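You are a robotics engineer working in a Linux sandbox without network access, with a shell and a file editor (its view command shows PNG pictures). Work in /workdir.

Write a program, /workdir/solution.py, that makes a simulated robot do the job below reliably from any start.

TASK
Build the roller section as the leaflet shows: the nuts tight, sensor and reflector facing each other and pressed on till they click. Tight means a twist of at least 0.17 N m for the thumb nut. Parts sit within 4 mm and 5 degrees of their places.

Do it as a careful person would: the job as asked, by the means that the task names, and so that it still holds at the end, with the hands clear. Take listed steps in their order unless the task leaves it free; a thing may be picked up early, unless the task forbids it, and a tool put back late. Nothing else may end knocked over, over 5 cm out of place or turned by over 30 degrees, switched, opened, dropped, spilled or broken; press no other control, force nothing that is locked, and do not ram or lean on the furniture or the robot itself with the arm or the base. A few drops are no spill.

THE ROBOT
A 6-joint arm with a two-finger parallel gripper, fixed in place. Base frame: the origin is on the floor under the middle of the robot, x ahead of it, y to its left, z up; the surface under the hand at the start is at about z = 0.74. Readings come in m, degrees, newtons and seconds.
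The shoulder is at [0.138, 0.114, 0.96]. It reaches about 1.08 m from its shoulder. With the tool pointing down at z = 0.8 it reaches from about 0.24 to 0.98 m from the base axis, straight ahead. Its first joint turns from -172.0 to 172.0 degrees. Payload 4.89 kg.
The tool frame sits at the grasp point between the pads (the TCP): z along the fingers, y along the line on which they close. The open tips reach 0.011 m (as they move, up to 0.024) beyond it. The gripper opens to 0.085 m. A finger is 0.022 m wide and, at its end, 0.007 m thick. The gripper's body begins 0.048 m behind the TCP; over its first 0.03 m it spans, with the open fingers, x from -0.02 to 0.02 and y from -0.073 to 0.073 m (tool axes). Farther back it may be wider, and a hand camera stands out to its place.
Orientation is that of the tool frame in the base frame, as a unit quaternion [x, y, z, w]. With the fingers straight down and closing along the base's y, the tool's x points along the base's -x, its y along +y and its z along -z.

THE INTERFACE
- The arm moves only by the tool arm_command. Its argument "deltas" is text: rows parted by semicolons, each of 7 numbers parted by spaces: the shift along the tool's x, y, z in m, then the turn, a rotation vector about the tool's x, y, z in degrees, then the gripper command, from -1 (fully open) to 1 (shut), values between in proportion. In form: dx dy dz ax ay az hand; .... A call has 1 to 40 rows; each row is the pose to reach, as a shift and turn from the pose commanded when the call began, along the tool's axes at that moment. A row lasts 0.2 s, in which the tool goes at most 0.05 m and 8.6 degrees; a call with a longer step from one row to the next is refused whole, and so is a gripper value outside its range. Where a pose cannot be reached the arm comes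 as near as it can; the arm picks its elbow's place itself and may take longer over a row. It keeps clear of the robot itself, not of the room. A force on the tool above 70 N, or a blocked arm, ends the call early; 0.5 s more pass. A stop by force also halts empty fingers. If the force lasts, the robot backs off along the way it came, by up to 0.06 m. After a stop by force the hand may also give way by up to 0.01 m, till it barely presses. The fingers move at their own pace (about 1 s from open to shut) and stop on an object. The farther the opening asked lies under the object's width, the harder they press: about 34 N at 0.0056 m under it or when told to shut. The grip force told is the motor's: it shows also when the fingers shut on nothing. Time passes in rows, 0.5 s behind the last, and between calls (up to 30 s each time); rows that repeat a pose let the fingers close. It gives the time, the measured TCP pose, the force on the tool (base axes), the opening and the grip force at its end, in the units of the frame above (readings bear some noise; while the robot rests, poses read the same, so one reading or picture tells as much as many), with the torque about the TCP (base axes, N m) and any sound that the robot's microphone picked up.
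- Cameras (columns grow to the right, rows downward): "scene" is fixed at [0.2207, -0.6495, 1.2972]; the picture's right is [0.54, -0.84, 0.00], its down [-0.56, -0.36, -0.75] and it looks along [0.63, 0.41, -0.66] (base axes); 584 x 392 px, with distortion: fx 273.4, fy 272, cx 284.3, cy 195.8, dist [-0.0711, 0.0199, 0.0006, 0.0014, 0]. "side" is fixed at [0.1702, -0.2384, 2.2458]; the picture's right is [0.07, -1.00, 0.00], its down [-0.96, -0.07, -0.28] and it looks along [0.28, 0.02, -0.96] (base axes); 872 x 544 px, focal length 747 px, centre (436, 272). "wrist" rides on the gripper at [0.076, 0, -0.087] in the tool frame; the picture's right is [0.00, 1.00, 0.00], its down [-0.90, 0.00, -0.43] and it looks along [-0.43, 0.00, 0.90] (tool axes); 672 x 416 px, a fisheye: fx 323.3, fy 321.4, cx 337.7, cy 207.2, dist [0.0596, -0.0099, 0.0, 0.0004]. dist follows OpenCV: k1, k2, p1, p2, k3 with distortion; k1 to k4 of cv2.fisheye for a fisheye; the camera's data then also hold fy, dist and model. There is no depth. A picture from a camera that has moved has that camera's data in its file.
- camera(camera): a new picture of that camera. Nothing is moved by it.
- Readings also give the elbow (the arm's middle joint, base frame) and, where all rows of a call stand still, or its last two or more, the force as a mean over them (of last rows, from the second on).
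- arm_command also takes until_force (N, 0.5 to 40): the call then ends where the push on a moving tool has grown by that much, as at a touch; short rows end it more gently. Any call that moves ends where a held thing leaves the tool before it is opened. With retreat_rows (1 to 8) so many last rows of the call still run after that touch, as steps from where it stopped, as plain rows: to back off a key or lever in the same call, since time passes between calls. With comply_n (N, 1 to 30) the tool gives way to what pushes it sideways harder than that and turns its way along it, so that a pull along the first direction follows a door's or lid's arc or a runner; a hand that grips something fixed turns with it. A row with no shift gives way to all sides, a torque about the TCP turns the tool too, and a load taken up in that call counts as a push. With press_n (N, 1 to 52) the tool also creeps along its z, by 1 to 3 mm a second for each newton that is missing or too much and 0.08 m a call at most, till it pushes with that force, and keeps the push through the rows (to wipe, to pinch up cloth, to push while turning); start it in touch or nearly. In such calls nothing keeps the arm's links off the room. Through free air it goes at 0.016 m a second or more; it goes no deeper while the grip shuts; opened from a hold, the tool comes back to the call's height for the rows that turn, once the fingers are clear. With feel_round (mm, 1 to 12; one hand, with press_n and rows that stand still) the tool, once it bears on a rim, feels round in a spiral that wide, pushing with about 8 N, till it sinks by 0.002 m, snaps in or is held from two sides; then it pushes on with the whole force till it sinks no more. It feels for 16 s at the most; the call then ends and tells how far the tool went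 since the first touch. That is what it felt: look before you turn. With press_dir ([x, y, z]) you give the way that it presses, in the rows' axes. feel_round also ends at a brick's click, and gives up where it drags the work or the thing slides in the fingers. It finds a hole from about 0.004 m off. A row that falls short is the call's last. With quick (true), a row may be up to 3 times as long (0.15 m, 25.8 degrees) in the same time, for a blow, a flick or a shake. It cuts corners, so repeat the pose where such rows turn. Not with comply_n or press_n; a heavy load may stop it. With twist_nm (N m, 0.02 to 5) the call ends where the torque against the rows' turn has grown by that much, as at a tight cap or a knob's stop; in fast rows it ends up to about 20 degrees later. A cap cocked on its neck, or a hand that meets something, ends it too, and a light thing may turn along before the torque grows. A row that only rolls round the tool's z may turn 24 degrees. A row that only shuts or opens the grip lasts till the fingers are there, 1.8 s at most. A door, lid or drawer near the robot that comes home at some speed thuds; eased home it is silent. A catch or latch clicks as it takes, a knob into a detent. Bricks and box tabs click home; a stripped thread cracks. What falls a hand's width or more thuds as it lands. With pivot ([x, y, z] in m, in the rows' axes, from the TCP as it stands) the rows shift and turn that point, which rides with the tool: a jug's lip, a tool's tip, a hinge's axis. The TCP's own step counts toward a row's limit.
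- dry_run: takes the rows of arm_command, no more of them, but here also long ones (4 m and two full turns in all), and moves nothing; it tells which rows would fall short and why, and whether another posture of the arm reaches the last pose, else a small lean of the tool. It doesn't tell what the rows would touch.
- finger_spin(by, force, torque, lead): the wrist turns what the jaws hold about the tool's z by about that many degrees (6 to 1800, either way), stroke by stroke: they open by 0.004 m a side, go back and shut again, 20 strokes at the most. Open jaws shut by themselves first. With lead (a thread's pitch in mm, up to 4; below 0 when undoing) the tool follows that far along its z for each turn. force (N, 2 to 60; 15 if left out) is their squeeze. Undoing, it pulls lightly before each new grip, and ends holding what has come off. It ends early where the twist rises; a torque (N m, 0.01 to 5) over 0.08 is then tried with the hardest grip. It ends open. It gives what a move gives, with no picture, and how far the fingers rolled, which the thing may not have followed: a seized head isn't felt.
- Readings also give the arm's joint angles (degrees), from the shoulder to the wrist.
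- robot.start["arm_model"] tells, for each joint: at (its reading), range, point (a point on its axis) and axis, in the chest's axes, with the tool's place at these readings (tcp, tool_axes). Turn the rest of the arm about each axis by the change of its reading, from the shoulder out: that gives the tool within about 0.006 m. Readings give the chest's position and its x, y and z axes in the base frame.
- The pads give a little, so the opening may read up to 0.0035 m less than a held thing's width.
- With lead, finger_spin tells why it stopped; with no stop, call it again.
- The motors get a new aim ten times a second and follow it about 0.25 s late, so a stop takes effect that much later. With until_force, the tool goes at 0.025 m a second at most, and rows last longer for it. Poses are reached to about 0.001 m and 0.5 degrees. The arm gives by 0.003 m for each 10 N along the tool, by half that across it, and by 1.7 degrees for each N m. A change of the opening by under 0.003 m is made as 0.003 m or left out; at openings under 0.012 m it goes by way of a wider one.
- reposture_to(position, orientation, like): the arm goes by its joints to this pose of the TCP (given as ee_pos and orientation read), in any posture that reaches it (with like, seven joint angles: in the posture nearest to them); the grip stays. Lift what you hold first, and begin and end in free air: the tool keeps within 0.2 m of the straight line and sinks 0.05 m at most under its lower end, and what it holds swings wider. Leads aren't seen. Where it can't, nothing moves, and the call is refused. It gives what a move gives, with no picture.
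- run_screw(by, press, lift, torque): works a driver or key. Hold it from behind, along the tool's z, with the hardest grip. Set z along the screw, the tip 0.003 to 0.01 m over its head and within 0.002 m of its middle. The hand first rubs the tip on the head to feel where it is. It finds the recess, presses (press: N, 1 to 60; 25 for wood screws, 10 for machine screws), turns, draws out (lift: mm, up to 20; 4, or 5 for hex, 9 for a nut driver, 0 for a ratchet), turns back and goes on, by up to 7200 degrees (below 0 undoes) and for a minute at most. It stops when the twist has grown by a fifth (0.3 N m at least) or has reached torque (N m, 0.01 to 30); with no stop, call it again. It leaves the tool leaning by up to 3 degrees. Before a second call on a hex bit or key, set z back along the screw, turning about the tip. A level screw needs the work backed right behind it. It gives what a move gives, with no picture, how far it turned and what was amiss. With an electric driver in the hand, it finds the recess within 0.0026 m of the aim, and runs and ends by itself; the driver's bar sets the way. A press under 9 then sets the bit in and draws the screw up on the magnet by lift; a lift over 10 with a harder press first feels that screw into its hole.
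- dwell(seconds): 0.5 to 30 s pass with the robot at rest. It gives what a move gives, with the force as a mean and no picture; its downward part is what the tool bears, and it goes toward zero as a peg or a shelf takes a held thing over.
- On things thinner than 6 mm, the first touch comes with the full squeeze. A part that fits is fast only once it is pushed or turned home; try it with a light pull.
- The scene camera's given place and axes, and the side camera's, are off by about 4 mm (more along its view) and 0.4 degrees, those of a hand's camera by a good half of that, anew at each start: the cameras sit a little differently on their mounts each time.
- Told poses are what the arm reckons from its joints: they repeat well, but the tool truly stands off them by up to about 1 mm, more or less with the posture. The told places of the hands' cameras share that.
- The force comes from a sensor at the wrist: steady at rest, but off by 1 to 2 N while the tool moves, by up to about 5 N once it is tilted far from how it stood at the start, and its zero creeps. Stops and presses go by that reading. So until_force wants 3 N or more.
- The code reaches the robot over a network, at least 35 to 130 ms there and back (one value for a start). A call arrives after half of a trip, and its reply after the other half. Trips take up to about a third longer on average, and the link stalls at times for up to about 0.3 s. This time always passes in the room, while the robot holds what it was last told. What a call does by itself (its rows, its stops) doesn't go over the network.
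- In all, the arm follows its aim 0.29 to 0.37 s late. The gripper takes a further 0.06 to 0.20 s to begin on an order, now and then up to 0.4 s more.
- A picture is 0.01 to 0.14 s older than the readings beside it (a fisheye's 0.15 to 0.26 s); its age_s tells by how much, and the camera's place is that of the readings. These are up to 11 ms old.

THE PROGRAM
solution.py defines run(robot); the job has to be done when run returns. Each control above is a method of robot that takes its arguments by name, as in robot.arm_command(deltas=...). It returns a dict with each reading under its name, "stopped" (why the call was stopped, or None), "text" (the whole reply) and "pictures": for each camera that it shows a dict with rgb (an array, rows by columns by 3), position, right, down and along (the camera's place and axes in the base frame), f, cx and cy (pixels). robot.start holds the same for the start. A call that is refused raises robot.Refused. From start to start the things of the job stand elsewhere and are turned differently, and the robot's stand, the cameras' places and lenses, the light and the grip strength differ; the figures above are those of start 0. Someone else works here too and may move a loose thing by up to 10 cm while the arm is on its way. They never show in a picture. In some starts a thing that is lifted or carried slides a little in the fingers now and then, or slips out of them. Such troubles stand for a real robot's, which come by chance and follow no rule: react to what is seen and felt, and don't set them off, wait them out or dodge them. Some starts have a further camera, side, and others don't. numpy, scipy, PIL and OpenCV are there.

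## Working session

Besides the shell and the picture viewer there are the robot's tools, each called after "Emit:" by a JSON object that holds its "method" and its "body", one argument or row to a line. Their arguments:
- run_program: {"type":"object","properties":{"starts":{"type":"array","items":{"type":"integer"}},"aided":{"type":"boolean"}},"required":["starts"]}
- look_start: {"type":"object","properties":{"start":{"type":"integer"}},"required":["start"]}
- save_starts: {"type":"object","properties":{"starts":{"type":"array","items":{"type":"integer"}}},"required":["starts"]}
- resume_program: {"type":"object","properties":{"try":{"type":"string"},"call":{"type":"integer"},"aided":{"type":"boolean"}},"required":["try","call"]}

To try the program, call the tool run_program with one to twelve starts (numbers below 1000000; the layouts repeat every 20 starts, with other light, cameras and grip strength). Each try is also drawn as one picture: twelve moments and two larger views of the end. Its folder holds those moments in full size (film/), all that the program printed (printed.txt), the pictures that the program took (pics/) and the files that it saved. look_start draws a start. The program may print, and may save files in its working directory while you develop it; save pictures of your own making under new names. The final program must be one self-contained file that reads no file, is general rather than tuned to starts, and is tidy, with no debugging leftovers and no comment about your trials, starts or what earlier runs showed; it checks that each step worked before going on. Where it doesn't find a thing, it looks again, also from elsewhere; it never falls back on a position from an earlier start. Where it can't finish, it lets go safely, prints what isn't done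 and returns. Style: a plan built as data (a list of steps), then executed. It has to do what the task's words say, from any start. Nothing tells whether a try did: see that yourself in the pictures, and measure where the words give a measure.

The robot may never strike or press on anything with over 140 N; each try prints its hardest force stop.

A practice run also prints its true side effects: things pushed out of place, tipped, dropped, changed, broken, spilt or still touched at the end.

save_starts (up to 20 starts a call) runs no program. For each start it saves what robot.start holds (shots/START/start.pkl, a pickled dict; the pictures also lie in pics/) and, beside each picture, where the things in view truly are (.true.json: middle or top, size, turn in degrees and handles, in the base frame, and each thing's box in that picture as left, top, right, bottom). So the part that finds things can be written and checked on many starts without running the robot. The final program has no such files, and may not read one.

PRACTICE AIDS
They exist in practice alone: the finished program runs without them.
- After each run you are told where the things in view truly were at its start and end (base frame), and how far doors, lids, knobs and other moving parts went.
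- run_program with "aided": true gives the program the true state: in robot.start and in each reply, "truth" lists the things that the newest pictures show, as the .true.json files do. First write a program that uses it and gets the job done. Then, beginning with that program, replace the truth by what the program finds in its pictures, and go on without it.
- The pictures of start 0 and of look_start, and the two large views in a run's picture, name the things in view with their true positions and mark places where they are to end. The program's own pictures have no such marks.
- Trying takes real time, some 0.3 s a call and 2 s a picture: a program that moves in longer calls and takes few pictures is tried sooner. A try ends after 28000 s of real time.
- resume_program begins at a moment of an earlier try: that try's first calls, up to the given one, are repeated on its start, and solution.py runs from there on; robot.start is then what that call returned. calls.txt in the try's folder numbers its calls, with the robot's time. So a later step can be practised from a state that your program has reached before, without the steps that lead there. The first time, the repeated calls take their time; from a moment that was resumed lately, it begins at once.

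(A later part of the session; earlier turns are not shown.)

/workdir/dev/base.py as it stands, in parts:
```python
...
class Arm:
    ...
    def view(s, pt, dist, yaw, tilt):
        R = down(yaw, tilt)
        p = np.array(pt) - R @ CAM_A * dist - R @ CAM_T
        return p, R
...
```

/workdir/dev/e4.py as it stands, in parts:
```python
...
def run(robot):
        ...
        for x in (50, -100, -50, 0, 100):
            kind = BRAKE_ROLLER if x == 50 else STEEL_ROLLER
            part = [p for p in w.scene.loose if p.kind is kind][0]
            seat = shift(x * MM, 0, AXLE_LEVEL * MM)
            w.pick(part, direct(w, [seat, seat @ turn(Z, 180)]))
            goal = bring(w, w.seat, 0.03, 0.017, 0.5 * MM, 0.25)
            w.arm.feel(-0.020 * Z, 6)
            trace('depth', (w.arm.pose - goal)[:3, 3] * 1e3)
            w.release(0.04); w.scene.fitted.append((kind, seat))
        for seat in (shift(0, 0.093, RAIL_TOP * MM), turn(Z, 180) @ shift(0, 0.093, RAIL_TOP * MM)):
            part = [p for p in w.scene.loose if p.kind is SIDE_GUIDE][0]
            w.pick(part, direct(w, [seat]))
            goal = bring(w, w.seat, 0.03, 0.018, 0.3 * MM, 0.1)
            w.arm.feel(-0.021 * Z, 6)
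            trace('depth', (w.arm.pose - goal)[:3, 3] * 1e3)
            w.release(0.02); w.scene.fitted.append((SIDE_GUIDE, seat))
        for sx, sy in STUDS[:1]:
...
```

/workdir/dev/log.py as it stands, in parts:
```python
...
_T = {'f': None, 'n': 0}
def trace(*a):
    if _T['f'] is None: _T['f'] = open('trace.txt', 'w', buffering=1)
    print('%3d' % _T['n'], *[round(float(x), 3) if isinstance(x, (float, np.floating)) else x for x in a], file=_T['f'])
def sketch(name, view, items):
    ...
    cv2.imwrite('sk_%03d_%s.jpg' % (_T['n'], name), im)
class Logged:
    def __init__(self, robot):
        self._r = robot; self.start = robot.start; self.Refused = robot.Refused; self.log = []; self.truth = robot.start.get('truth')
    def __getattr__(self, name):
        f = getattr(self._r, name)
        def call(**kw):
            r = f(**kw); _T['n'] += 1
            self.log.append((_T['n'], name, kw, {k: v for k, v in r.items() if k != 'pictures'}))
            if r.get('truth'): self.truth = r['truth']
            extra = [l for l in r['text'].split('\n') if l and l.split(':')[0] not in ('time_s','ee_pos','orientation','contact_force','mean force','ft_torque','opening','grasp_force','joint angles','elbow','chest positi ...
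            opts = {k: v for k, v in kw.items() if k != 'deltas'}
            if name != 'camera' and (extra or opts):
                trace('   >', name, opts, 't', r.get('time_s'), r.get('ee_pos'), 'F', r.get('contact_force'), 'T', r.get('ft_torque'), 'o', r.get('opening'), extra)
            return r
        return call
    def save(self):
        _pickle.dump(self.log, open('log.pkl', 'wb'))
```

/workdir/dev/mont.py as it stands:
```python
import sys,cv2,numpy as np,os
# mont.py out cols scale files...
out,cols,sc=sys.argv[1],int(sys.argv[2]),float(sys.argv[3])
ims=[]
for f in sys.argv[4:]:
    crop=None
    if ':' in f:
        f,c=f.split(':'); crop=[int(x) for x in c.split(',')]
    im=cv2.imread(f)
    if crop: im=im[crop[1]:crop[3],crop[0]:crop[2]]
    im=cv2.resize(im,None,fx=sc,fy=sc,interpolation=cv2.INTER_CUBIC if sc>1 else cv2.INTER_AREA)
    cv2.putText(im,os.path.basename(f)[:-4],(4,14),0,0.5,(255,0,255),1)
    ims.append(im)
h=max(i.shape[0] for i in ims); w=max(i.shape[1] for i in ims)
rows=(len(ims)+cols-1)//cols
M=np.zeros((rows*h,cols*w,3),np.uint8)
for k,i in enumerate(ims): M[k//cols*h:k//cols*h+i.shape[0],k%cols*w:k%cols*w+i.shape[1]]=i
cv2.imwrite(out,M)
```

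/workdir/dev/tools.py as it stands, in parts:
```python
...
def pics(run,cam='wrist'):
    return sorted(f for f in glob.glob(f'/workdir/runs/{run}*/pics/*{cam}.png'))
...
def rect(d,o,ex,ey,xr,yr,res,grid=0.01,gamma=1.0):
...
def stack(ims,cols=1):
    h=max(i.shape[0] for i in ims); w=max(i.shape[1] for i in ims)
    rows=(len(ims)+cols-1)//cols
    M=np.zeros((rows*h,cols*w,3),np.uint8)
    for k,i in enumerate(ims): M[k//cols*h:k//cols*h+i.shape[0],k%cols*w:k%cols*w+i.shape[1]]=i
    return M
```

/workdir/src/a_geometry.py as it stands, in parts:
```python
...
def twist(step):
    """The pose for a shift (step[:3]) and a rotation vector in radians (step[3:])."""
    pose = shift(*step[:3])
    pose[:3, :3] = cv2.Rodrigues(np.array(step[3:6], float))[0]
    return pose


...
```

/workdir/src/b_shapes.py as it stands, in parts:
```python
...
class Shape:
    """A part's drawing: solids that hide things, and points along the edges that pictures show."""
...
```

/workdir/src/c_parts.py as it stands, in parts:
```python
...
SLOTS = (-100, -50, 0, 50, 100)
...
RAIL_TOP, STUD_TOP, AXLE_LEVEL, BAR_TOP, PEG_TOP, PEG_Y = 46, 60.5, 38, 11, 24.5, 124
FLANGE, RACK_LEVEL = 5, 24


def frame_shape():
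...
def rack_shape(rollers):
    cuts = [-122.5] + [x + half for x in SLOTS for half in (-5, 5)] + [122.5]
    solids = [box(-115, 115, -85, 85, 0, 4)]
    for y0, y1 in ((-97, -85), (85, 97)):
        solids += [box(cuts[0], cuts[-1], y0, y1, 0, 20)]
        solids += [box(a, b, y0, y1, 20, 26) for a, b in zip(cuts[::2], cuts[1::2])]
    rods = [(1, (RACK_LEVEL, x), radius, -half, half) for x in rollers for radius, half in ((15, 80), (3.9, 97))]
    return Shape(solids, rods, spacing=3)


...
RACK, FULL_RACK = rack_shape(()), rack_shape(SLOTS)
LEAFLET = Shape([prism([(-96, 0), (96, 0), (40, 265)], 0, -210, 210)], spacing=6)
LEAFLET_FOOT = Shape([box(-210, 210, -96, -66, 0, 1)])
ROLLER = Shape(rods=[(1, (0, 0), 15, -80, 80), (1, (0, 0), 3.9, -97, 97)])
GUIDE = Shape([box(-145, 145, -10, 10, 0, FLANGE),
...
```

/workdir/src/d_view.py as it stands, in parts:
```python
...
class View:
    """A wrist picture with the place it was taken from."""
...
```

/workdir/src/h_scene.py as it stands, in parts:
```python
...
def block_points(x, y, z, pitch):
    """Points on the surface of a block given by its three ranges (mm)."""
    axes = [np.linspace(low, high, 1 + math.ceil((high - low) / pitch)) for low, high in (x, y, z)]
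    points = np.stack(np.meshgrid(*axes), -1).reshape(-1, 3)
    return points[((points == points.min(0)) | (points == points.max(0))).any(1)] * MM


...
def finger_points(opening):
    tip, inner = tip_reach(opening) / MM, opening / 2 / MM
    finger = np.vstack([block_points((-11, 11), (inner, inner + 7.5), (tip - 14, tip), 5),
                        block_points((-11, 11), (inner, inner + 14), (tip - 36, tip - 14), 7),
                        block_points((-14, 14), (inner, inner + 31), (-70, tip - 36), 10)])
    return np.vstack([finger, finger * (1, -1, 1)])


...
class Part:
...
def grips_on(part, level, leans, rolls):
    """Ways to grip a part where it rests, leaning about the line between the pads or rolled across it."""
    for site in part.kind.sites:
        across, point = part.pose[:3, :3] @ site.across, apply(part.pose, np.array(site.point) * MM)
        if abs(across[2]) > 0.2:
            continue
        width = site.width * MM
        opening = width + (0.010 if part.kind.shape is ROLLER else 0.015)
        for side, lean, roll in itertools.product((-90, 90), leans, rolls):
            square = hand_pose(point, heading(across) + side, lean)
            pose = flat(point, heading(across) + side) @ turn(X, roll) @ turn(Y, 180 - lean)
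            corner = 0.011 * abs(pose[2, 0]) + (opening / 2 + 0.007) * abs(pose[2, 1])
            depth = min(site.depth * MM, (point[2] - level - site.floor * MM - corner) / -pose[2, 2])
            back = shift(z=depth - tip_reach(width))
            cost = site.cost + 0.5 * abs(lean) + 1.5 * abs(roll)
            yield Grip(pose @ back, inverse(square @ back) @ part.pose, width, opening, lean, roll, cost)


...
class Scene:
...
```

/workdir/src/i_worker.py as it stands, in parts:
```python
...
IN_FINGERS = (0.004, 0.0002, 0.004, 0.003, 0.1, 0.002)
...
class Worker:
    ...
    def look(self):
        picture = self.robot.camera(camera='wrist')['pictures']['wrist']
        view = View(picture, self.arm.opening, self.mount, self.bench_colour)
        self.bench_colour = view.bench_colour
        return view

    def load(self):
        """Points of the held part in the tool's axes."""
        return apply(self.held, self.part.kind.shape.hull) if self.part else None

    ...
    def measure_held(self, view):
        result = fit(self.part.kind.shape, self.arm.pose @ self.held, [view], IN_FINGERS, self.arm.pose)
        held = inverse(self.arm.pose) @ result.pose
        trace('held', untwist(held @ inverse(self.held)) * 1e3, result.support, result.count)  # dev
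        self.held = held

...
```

View /workdir/v/a.png

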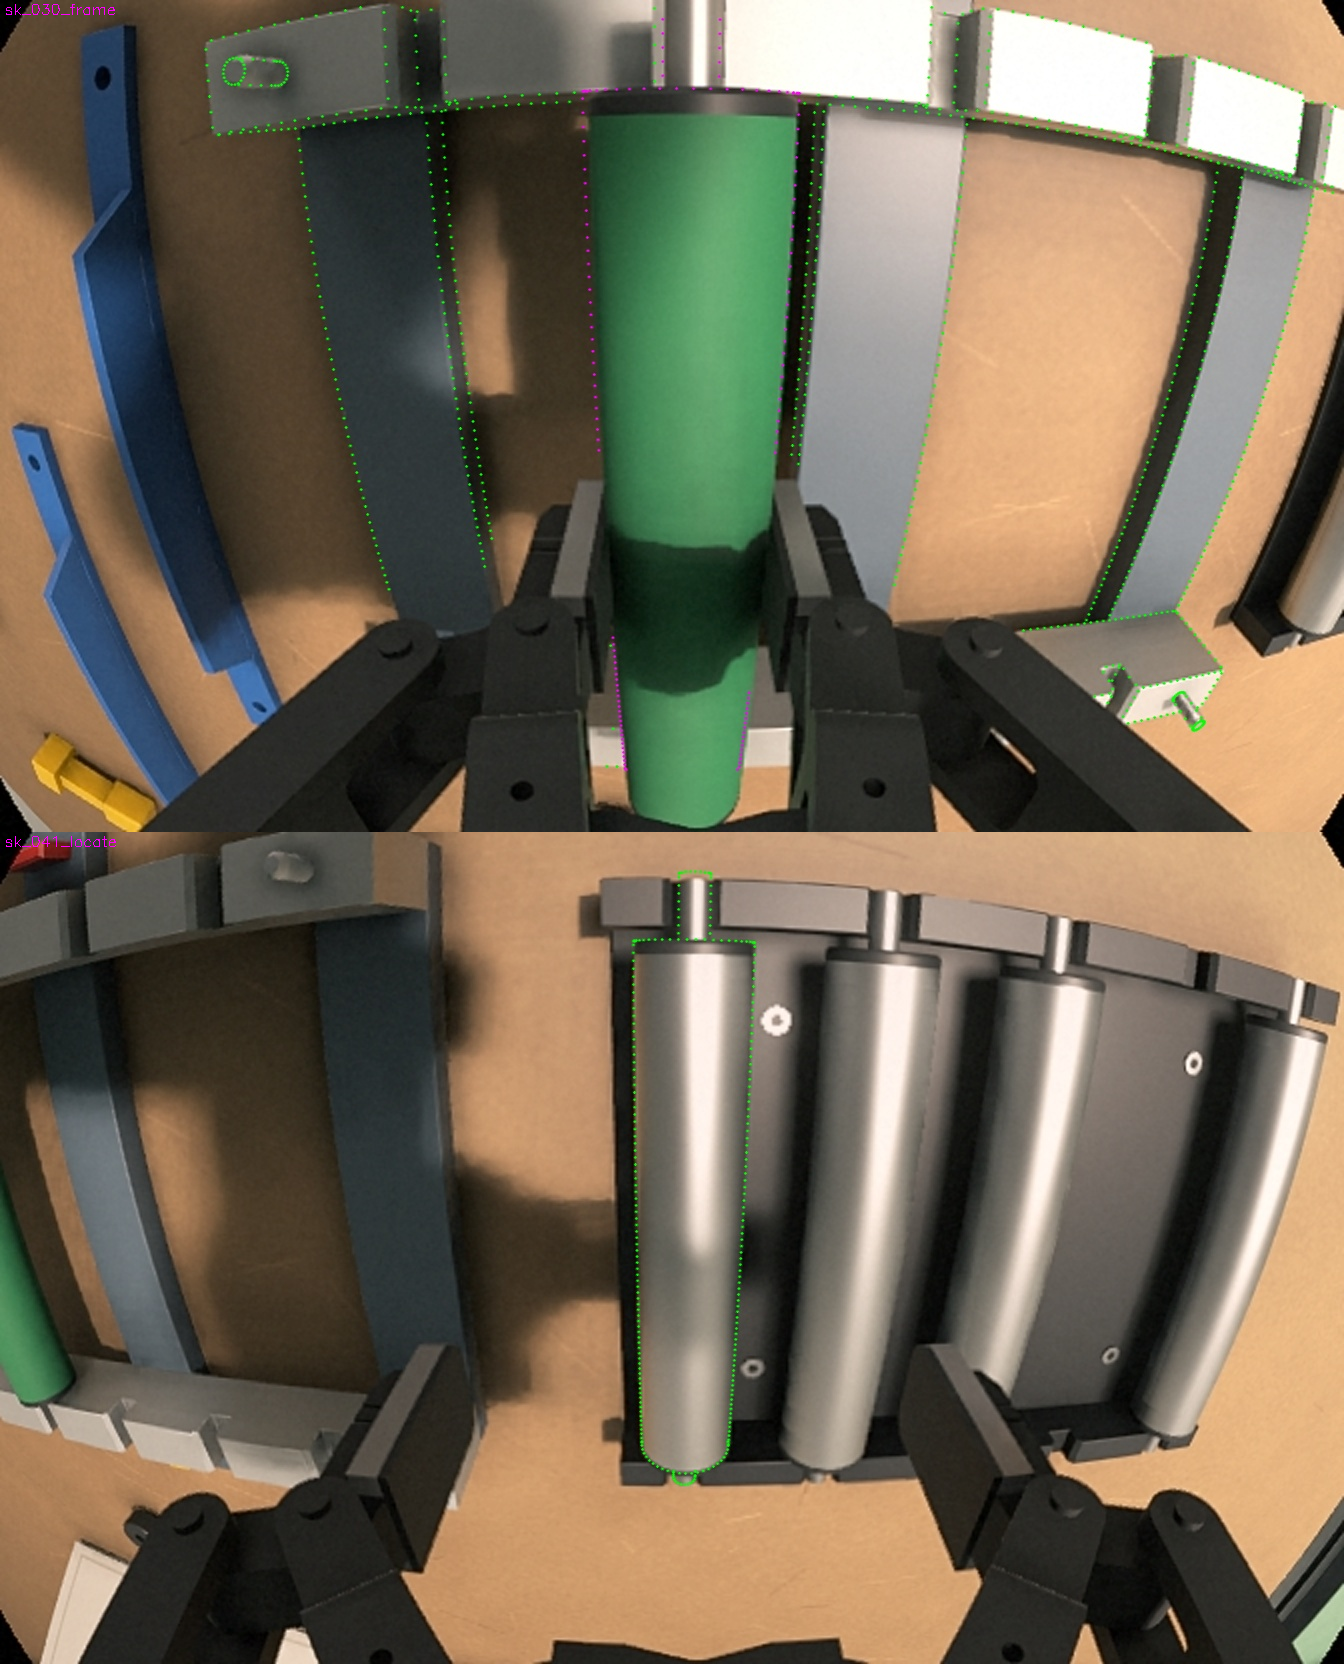

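```bash
cd /workdir; export OMP_NUM_THREADS=1; df -h /workdir | tail -1; python3 - <<'E'
s=open('src/i_worker.py').read()
s=s.replace("        self.bench_colour = view.bench_colour\n","        self.bench_colour = view.bench_colour\n        keep_state(self)  # dev\n")
open('src/i_worker.py','w').write(s)
s=open('dev/log.py').read()
s=s.replace("class Logged:",'''_STATES = {}
def keep_state(w):
    sc = w.scene
    _STATES[_T['n']] = dict(k=len(_STATES), opening=w.arm.opening, tool=w.arm.pose, mount=w.mount, colour=w.bench_colour, frame=sc.frame, area=sc.area,
        held=w.held, part=w.part and w.part.kind.name, loose=[(p.kind.name, p.pose) for p in sc.loose], fitted=[(k.name, s) for k, s in sc.fitted], fixtures=[p for _, p in sc.fixtures])
class Logged:''').replace("_pickle.dump(self.log, open('log.pkl', 'wb'))","_pickle.dump(self.log, open('log.pkl', 'wb')); _pickle.dump(_STATES, open('states.pkl', 'wb'))")
open('dev/log.py','w').write(s)
open('dev/core.py','a').write('''def keep_state(w): pass
KINDS={k.name:k for k in globals().values() if isinstance(k,Kind)}
def rundir(run): return sorted(glob.glob(f'/workdir/runs/{run}*'))[-1]
def states(run): return pickle.load(open(rundir(run)+'/states.pkl','rb'))
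def moment(run,n,mount=None):
    S=states(run); s=S[n]; f=sorted(glob.glob(rundir(run)+'/pics/*wrist.png'))[1+s['k']]
    v=View(load(f),s['opening'],s['mount'] if mount is None else mount,s['colour'])
    sc=Scene(None); sc.frame=s['frame']; sc.area=s['area']; sc.loose=[Part(KINDS[k],p) for k,p in s['loose']]; sc.fitted=[(KINDS[k],p) for k,p in s['fitted']]; sc.fixtures=list(zip((LEAFLET,RACK),s['fixtures']))
    return v,sc,s
def vdict(v):
    return dict(rgb=v.rgb,position=v.eye,right=v.pose[:3,0],down=v.pose[:3,1],along=v.pose[:3,2],dist=v.lens,f=v.focal[0],fy=v.focal[1],cx=v.centre[0],cy=v.centre[1])
''')
E
sed -i 's/^KINDS=.*/KINDS={k.name:k for k in list(globals().values()) if isinstance(k,Kind)}/' dev/core.py
cd dev; python3 - <<'E'
from core import *
from tools import rect
mount=twist(np.array([-2.0462,0.3617,0.6424,3.3715,1.1094,-2.9036])*1e-3)
ims=[]; fs=pics('009')
for f,c in ((fs[-3],(0.5794,0.215)),(fs[-1],(0.5798,0.0667))):
    v=View(load(f),0.085,mount); d=vdict(v)
    print(v.eye)
    for z in (0.764,0.779):
        ims.append(rect(d,(*c,z),Y,-X,(-0.025,0.025),(0.068,0.102),0.00015,grid=0.005,gamma=0.6))
    for z in (0.764,0.779):
        ims.append(rect(d,(*c,z),Y,-X,(-0.025,0.025),(-0.102,-0.068),0.00015,grid=0.005,gamma=0.6))
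cv2.imwrite('../v/a.png',stack(ims,4))
E
```

```text
/dev/vda        252G  1.7G   80G   3% /
[0.5045 0.2129 0.9329]
[0.503  0.0622 0.9322]
```

View /workdir/v/a.png

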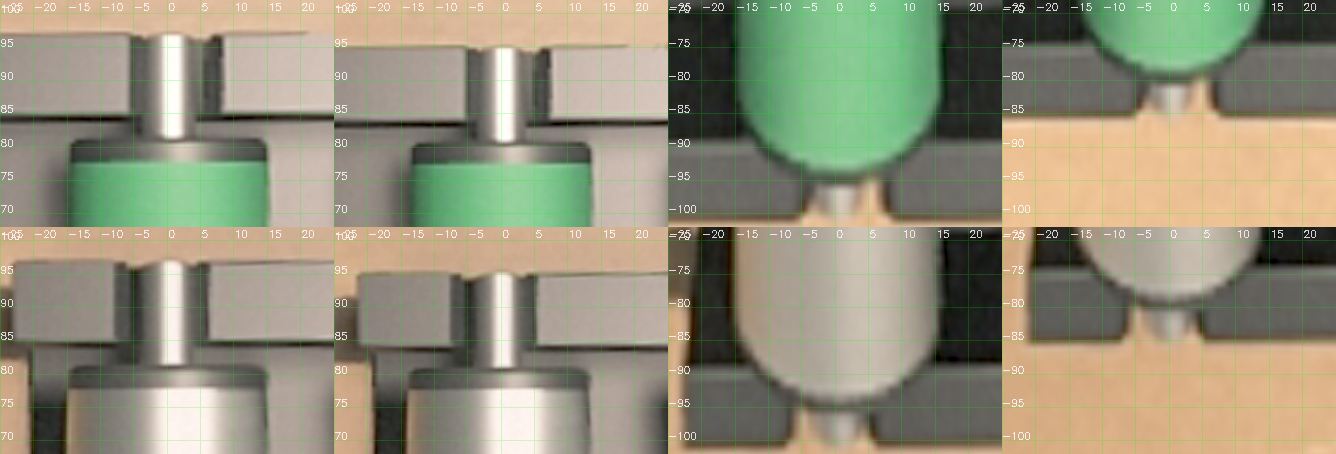

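```bash
cd /workdir; python3 - <<'E'
s=open('src/c_parts.py').read()
s=s.replace("ROLLER = Shape(rods=[(1, (0, 0), 15, -80, 80), (1, (0, 0), 3.9, -97, 97)])","ROLLER = Shape(rods=[(1, (0, 0), radius, -half, half) for radius, half in ROLLER_STEPS])")
s=s.replace("for radius, half in ((15, 80), (3.9, 97))]","for radius, half in ROLLER_STEPS]")
s=s.replace("FLANGE, RACK_LEVEL = 5, 24\n","FLANGE, RACK_LEVEL = 5, 24\nROLLER_STEPS = ((15, 77.6), (14.5, 80.4), (3.9, 96.3))\n")
s=s.replace("x + half for x in SLOTS for half in (-5, 5)","x + half for x in SLOTS for half in (-6, 6)")
open('src/c_parts.py','w').write(s)
s=open('src/h_scene.py').read()
s=s.replace("""                        block_points((-11, 11), (inner, inner + 14), (tip - 36, tip - 14), 7),
""","""                        block_points((-11, 11), (inner, inner + 10.5), (tip - 24, tip - 16), 6),
                        block_points((-11, 11), (inner, inner + 14), (tip - 36, tip - 26), 7),
""").replace("(0.010 if part","(0.008 if part")
open('src/h_scene.py','w').write(s)
s=open('src/i_worker.py').read()
s=s.replace("[view], IN_FINGERS, self.arm.pose)","[view], IN_FINGERS, self.arm.pose, search=0)")
open('src/i_worker.py','w').write(s)
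E
sed -i 's/w.release(0.04)/w.release(0.038)/' dev/e4.py; sed -i 's/^def trace(\*a):$/def _fmt(x):\n    if isinstance(x, (list, tuple)): return "(" + " ".join(_fmt(y) for y in x) + ")"\n    if isinstance(x, np.ndarray): return "[" + " ".join("%.4g" % round(y, 4 if abs(x).max() < 1.5 else 2) for y in x.ravel()) + "]"\n    return "%.3g" % x if isinstance(x, (float, np.floating)) and abs(x) < 100 else str(x)\ndef trace(*a):/; s/\*\[round(float(x), 3) if isinstance(x, (float, np.floating)) else x for x in a\]/*[_fmt(x) for x in a]/' dev/log.py; sed -i "s/trace('   >', name, opts, 't', r.get('time_s'), r.get('ee_pos'), 'F', r.get('contact_force'), 'T', r.get('ft_torque'), 'o', r.get('opening'), extra)/trace('   >', name.replace('arm_command', ''), opts, 't', r.get('time_s'), str(r.get('ee_pos')), 'F', r.get('contact_force'), 'T', r.get('ft_torque'), 'o', r.get('opening'), [e.replace(': the force on the tool changed by as much as was asked; the commanded pose now lies on the row\\\\'s line, as far along as the tool got', ' (touch)') for e in extra])/" dev/log.py; dev/mk dev/e4.py
```

```text
(no output)
```

Emit:
{"method": "run_program", "body": {
  "starts": [0],
  "aided": true
}}

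```text
start 0: the program ran to its end; ended at 502 s after 164 calls; force stops 0; side effects: none; picture: runs/010_start0/film.png
truly, at the start (base frame, m): roller frame middle [0.565, -0.156, 0.77], turned -92.0 degrees; steel roller middle [0.58, 0.264, 0.764], turned -90.0 degrees; steel roller middle [0.58, 0.114, 0.764], turned -90.0 degrees; steel roller middle [0.58, 0.066, 0.764], turned -90.0 degrees; brake roller middle [0.58, 0.214, 0.764], turned -90.0 degrees; steel roller middle [0.58, 0.164, 0.764], turned -90.0 degrees; side guide middle [0.577, -0.389, 0.755], turned 174.0 degrees; side guide middle [0.707, -0.493, 0.755], turned 171.0 degrees; thumb nut middle [0.567, -0.562, 0.748], turned -151.0 degrees; thumb nut middle [0.502, -0.625, 0.748], turned 27.0 degrees; thumb nut middle [0.776, -0.244, 0.748], turned -84.0 degrees; thumb nut middle [0.675, -0.616, 0.748], turned 6.0 degrees; beam sensor middle [0.833, -0.613, 0.754], turned 148.0 degrees; reflector middle [0.467, -0.505, 0.751], turned -134.0 degrees
truly, at the end (base frame, m): roller frame middle [0.565, -0.156, 0.77], turned -92.0 degrees; steel roller middle [0.562, -0.256, 0.779], turned -92.0 degrees; steel roller middle [0.58, 0.116, 0.764], turned -90.0 degrees; steel roller middle [0.568, -0.055, 0.779], turned -92.0 degrees; brake roller middle [0.564, -0.206, 0.779], turned -92.0 degrees; steel roller middle [0.565, -0.155, 0.779], turned -92.0 degrees; side guide middle [0.472, -0.152, 0.802], turned 88.0 degrees; side guide middle [0.657, -0.158, 0.802], turned -92.0 degrees; thumb nut middle [0.476, -0.023, 0.801], turned -151.0 degrees; thumb nut middle [0.502, -0.625, 0.748], turned 27.0 degrees; thumb nut middle [0.776, -0.244, 0.748], turned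 -84.0 degrees; thumb nut middle [0.675, -0.616, 0.748], turned 6.0 degrees; beam sensor middle [0.833, -0.613, 0.754], turned 148.0 degrees; reflector middle [0.467, -0.505, 0.751], turned -134.0 degrees
```

```bash
cd /workdir; tail -n +9 $(ls -d runs/* | tail -1)/trace.txt | cut -c1-420
```

```text
 23 roller [0.0498 -0.0484 0.1546] 0.991 0.666
 23 grip brake roller 0 0 0.03 [0.5795 0.2152 0.776]
 28    >  {'until_force': 8} t 73.9 [0.5797, 0.2153, 0.7763] F (0.5 -0.4 0.7) T (0.08 0.09 0) o 0.0379 ()
 32 held [-0.31 0.56 -0.51 -1.45 30.69 0.48] 0.347 260
 32 frame [0.0774 0.2924 0.2768 -0.3983 0.7189 0.1823] 0.746 888
 36 settled [-0.25 -0.38 -0.24 -1.16 2.25 0.89]
 37    >  {'until_force': 6} t 90.4 [0.5634, -0.2061, 0.7939] F (0.4 0 -0.7) T (0 0.05 0) o 0.0295 (stopped in row 9 (touch))
 37 depth [0.23 -0.49 3.85]
 41 roller [-0.15 1.84 0.15] 0.763 0.688
 41 grip steel roller 0 0 0.03 [0.5796 0.0671 0.7761]
 46    >  {'until_force': 8} t 107.5 [0.5801, 0.0671, 0.7767] F (0 -1.5 0.6) T (0.15 0.03 -0.01) o 0.0379 ()
 50 held [0.1 0.41 -0.18 -1.05 20.16 0.97] 0.458 255
 50 frame [0.0132 -0.2777 -0.0356 0.9764 -0.4175 0.1201] 0.733 650
 51 settled [0.01 -0.08 -0.69 2.42 4.08 3.45]
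 52    >  {'until_force': 6} t 118.3 [0.5682, -0.0557, 0.7908] F (-0.3 -0.1 0.2) T (0.01 -0.08 0.02) o 0.0295 (stopped in row 10 (touch))
 52 depth [0.1776 0.1213 0.39]
 56 roller [-0.0468 0.544 0.0352] 0.787 0.616
 56 grip steel roller 0 0 0.03 [0.5797 0.1158 0.776]
 60    >  {'until_force': 8} t 133.5 [0.5799, 0.1161, 0.7756] F (-0.4 0.1 0.2) T (0 -0.04 0) o 0.0377 ()
 62    >  {} t 136.9 [0.5801, 0.1161, 0.8163] F (0.3 -0.1 -0.1) T (0.02 0.08 -0.01) o 0 (stopped in row 7: the held thing left the tool; the commanded pose is now the measured one)
 64 held [-0.63 0.11 -1.77 -0.23 65.85 0.73] 0.247 208
 64 frame [0.0477 0.093 -0.0131 0.1599 -0.1115 -0.6891] 0.72 811
 65 settled [-0.23 0.39 -0.48 0.69 -0.14 2.51]
 66    >  {'until_force': 6} t 144.9 [0.5664, -0.1056, 0.785] F (0 0.4 0.4) T (-0.03 0.02 0.02) o 0 ()
 66 depth [0.41 -0.22 -3.7]
 70 roller [-0.0728 0.1414 0.0046] 0.785 0.634
 70 grip steel roller 0 0 0.03 [0.5795 0.1654 0.7759]
 74    >  {'until_force': 8} t 161.2 [0.5796, 0.1651, 0.776] F (-0.2 0.4 1) T (-0.04 0 -0.01) o 0.0377 ()
 78 held [-0.23 0.42 -0.27 -1.07 22.37 0.96] 0.443 254
 78 frame [0.0777 -0.02 -0.074 -0.4857 0.5465 0.1215] 0.692 625
 81 settled [0.2601 0.193 0.4816 -0.0697 -0.0868 -1.097]
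 82    >  {'until_force': 6} t 176.2 [0.5648, -0.1557, 0.791] F (-1.6 1.4 4.8) T (-0.01 0.21 -0.1) o 0.0295 (stopped in row 10 (touch))
 82 depth [-0.0437 0.0003 0.9128]
 86 roller [0.0045 0.3978 0.0797] 0.728 0.664
 86 grip steel roller 0 0 0.03 [0.5794 0.2657 0.776]
 89    >  {'until_force': 8} t 191.6 [0.5794, 0.266, 0.7759] F (0 0 0.8) T (0.02 0.01 -0.01) o 0.0384 ()
 93 held [-0.19 0.33 -0.64 -0.85 15.68 0.61] 0.459 252
 93 frame [0.1076 0.209 0.0676 -0.2847 0.0857 0.1553] 0.727 379
 94 settled [0.19 -0.15 -0.21 0.06 7.16 -1.29]
 95    >  {'until_force': 6} t 205.3 [0.5619, -0.2554, 0.793] F (0.1 0.3 2.1) T (0.07 0.38 -0.07) o 0.0295 (stopped in row 10 (touch))
 95 depth [-0.09 -0.04 3.31]
 99 sightings side guide (([0.7077 -0.4923] 1 0.86))
 99 located [1.045 0.3975 0.1238]
 99 grip side guide 0 0 0.005 [0.7088 -0.4849 0.7733]
102    >  {'until_force': 8} t 220.5 [0.709, -0.4853, 0.773] F (-0.2 -0.3 0.4) T (0.06 -0.01 -0.01) o 0.0199 ()
106 held [1.73 -0.04 0.31 0.26 14.56 0.35] 0.76 169
106 frame [-0.3134 -0.4628 0.3039 0.1592 1.199 -0.2672] 0.729 473
117 settled [0.31 -0.02 0.25 0.45 -3.11 1.29]
118    >  {'until_force': 6} t 247.3 [0.6501, -0.157, 0.8202] F (-0.4 -1.6 5) T (-0.39 0 -0.02) o 0.0048 ()
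118 depth [-0.2925 -0.6065 -0.4573]
122 sightings side guide (([0.577 -0.388] 1 0.86))
122 located [0.378 0.4968 0.1101]
122 grip side guide 0 0 0.005 [0.5778 -0.3805 0.7733]
126    >  {'until_force': 8} t 265.5 [0.5778, -0.3805, 0.7733] F (0 0.2 0.3) T (0.01 0.01 -0.01) o 0.0204 ()
130 held [0.31 0.52 -0.84 -1.14 5.41 2.15] 0.743 171
130 frame [0.792 0.0317 -0.1259 0.1259 0.0743 1.085] 0.804 268
134 settled [0.14 -0.02 0.37 2.66 1.52 1.36]
135    >  {'until_force': 6} t 282.6 [0.4794, -0.1526, 0.8201] F (0.2 -0.2 0.8) T (0.2 0.08 0.05) o 0.0048 (stopped in row 11 (touch))
135 depth [-0.3193 0.6366 0.4275]
139 sightings thumb nut (([0.5674 -0.5607] 0.9 0.64))
139 located [0.511 0.695 0.0086]
139 grip thumb nut 0 0 0.025 [0.5674 -0.5607 0.7664]
144    >  {'until_force': 8} t 301.1 [0.5674, -0.5613, 0.7664] F (0.1 0.4 0.5) T (-0.03 0.03 0.01) o 0.0408 ()
148 held [-0.53 0.08 0.82 -0.24 3.61 0] 0.487 73
148 frame [-0.352 -0.0034 -0.018 -0.3793 -0.0155 -1.13] 0.732 417
154 settled [0.18 0.3 0.22 2.6 -1.29 3.08]
155    >  {'until_force': 4} t 320.8 [0.4759, -0.0224, 0.8252] F (0 0 1.1) T (0.06 0.02 0) o 0.0247 (stopped in row 6 (touch))
155 depth [0.2 0.15 -3.92]
157    > finger_spin {'by': 1800, 'force': 15, 'torque': 0.25, 'lead': 0.8} t 387.6 [0.4764, -0.0225, 0.8241] F (0.1 0 -0.6) T (0.04 0.03 0) o 0.0377 (fingers rolled: 1040.0 strokes: 7)
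157 depth [0.7 0.05 -5.02]
159    > finger_spin {'by': 1800, 'force': 15, 'torque': 0.25, 'lead': 0.8} t 453.0 [0.4772, -0.0224, 0.8246] F (0.7 0.2 -0.7) T (-0.01 0.1 0.01) o 0.0377 (fingers rolled: 900.0 strokes: 6)
159 depth [1.5 0.15 -4.52]
161    > finger_spin {'by': 1800, 'force': 15, 'torque': 0.25, 'lead': 0.8} t 489.8 [0.4764, -0.0221, 0.8249] F (0 0.3 -0.4) T (-0.04 0.01 -0.02) o 0.0372 (fingers rolled: 232.0 strokes: 4 stopped: the twist at the wrist rose to the torque asked for)
161 depth [0.7 0.45 -4.22]
163    > finger_spin {'by': 1800, 'force': 15, 'torque': 0.25, 'lead': 0.8} t 502.4 [0.4765, -0.0222, 0.8249] F (-0.1 -0.3 -0.4) T (0.07 -0.01 -0.03) o 0.0365 (fingers rolled: 5.0 strokes: 2 stopped: the twist at the wrist rose to the torque asked for)
163 depth [0.8 0.35 -4.22]
```

```bash
cd /workdir; R=$(ls -d runs/* | tail -1); python3 dev/mont.py v/a.png 2 0.75 $R/sk_078_frame.jpg:200,0,1144,832 $R/sk_106_frame.jpg:200,0,1144,832 $R/sk_148_frame.jpg:200,0,1144,832 $R/sk_130_frame.jpg:200,0,1144,832;  python3 dev/mont.py v/b.png 2 1 $(ls $R/pics/*wrist.png | tail -5 | sed -n '1p;4p')
```

```text
(no output)
```

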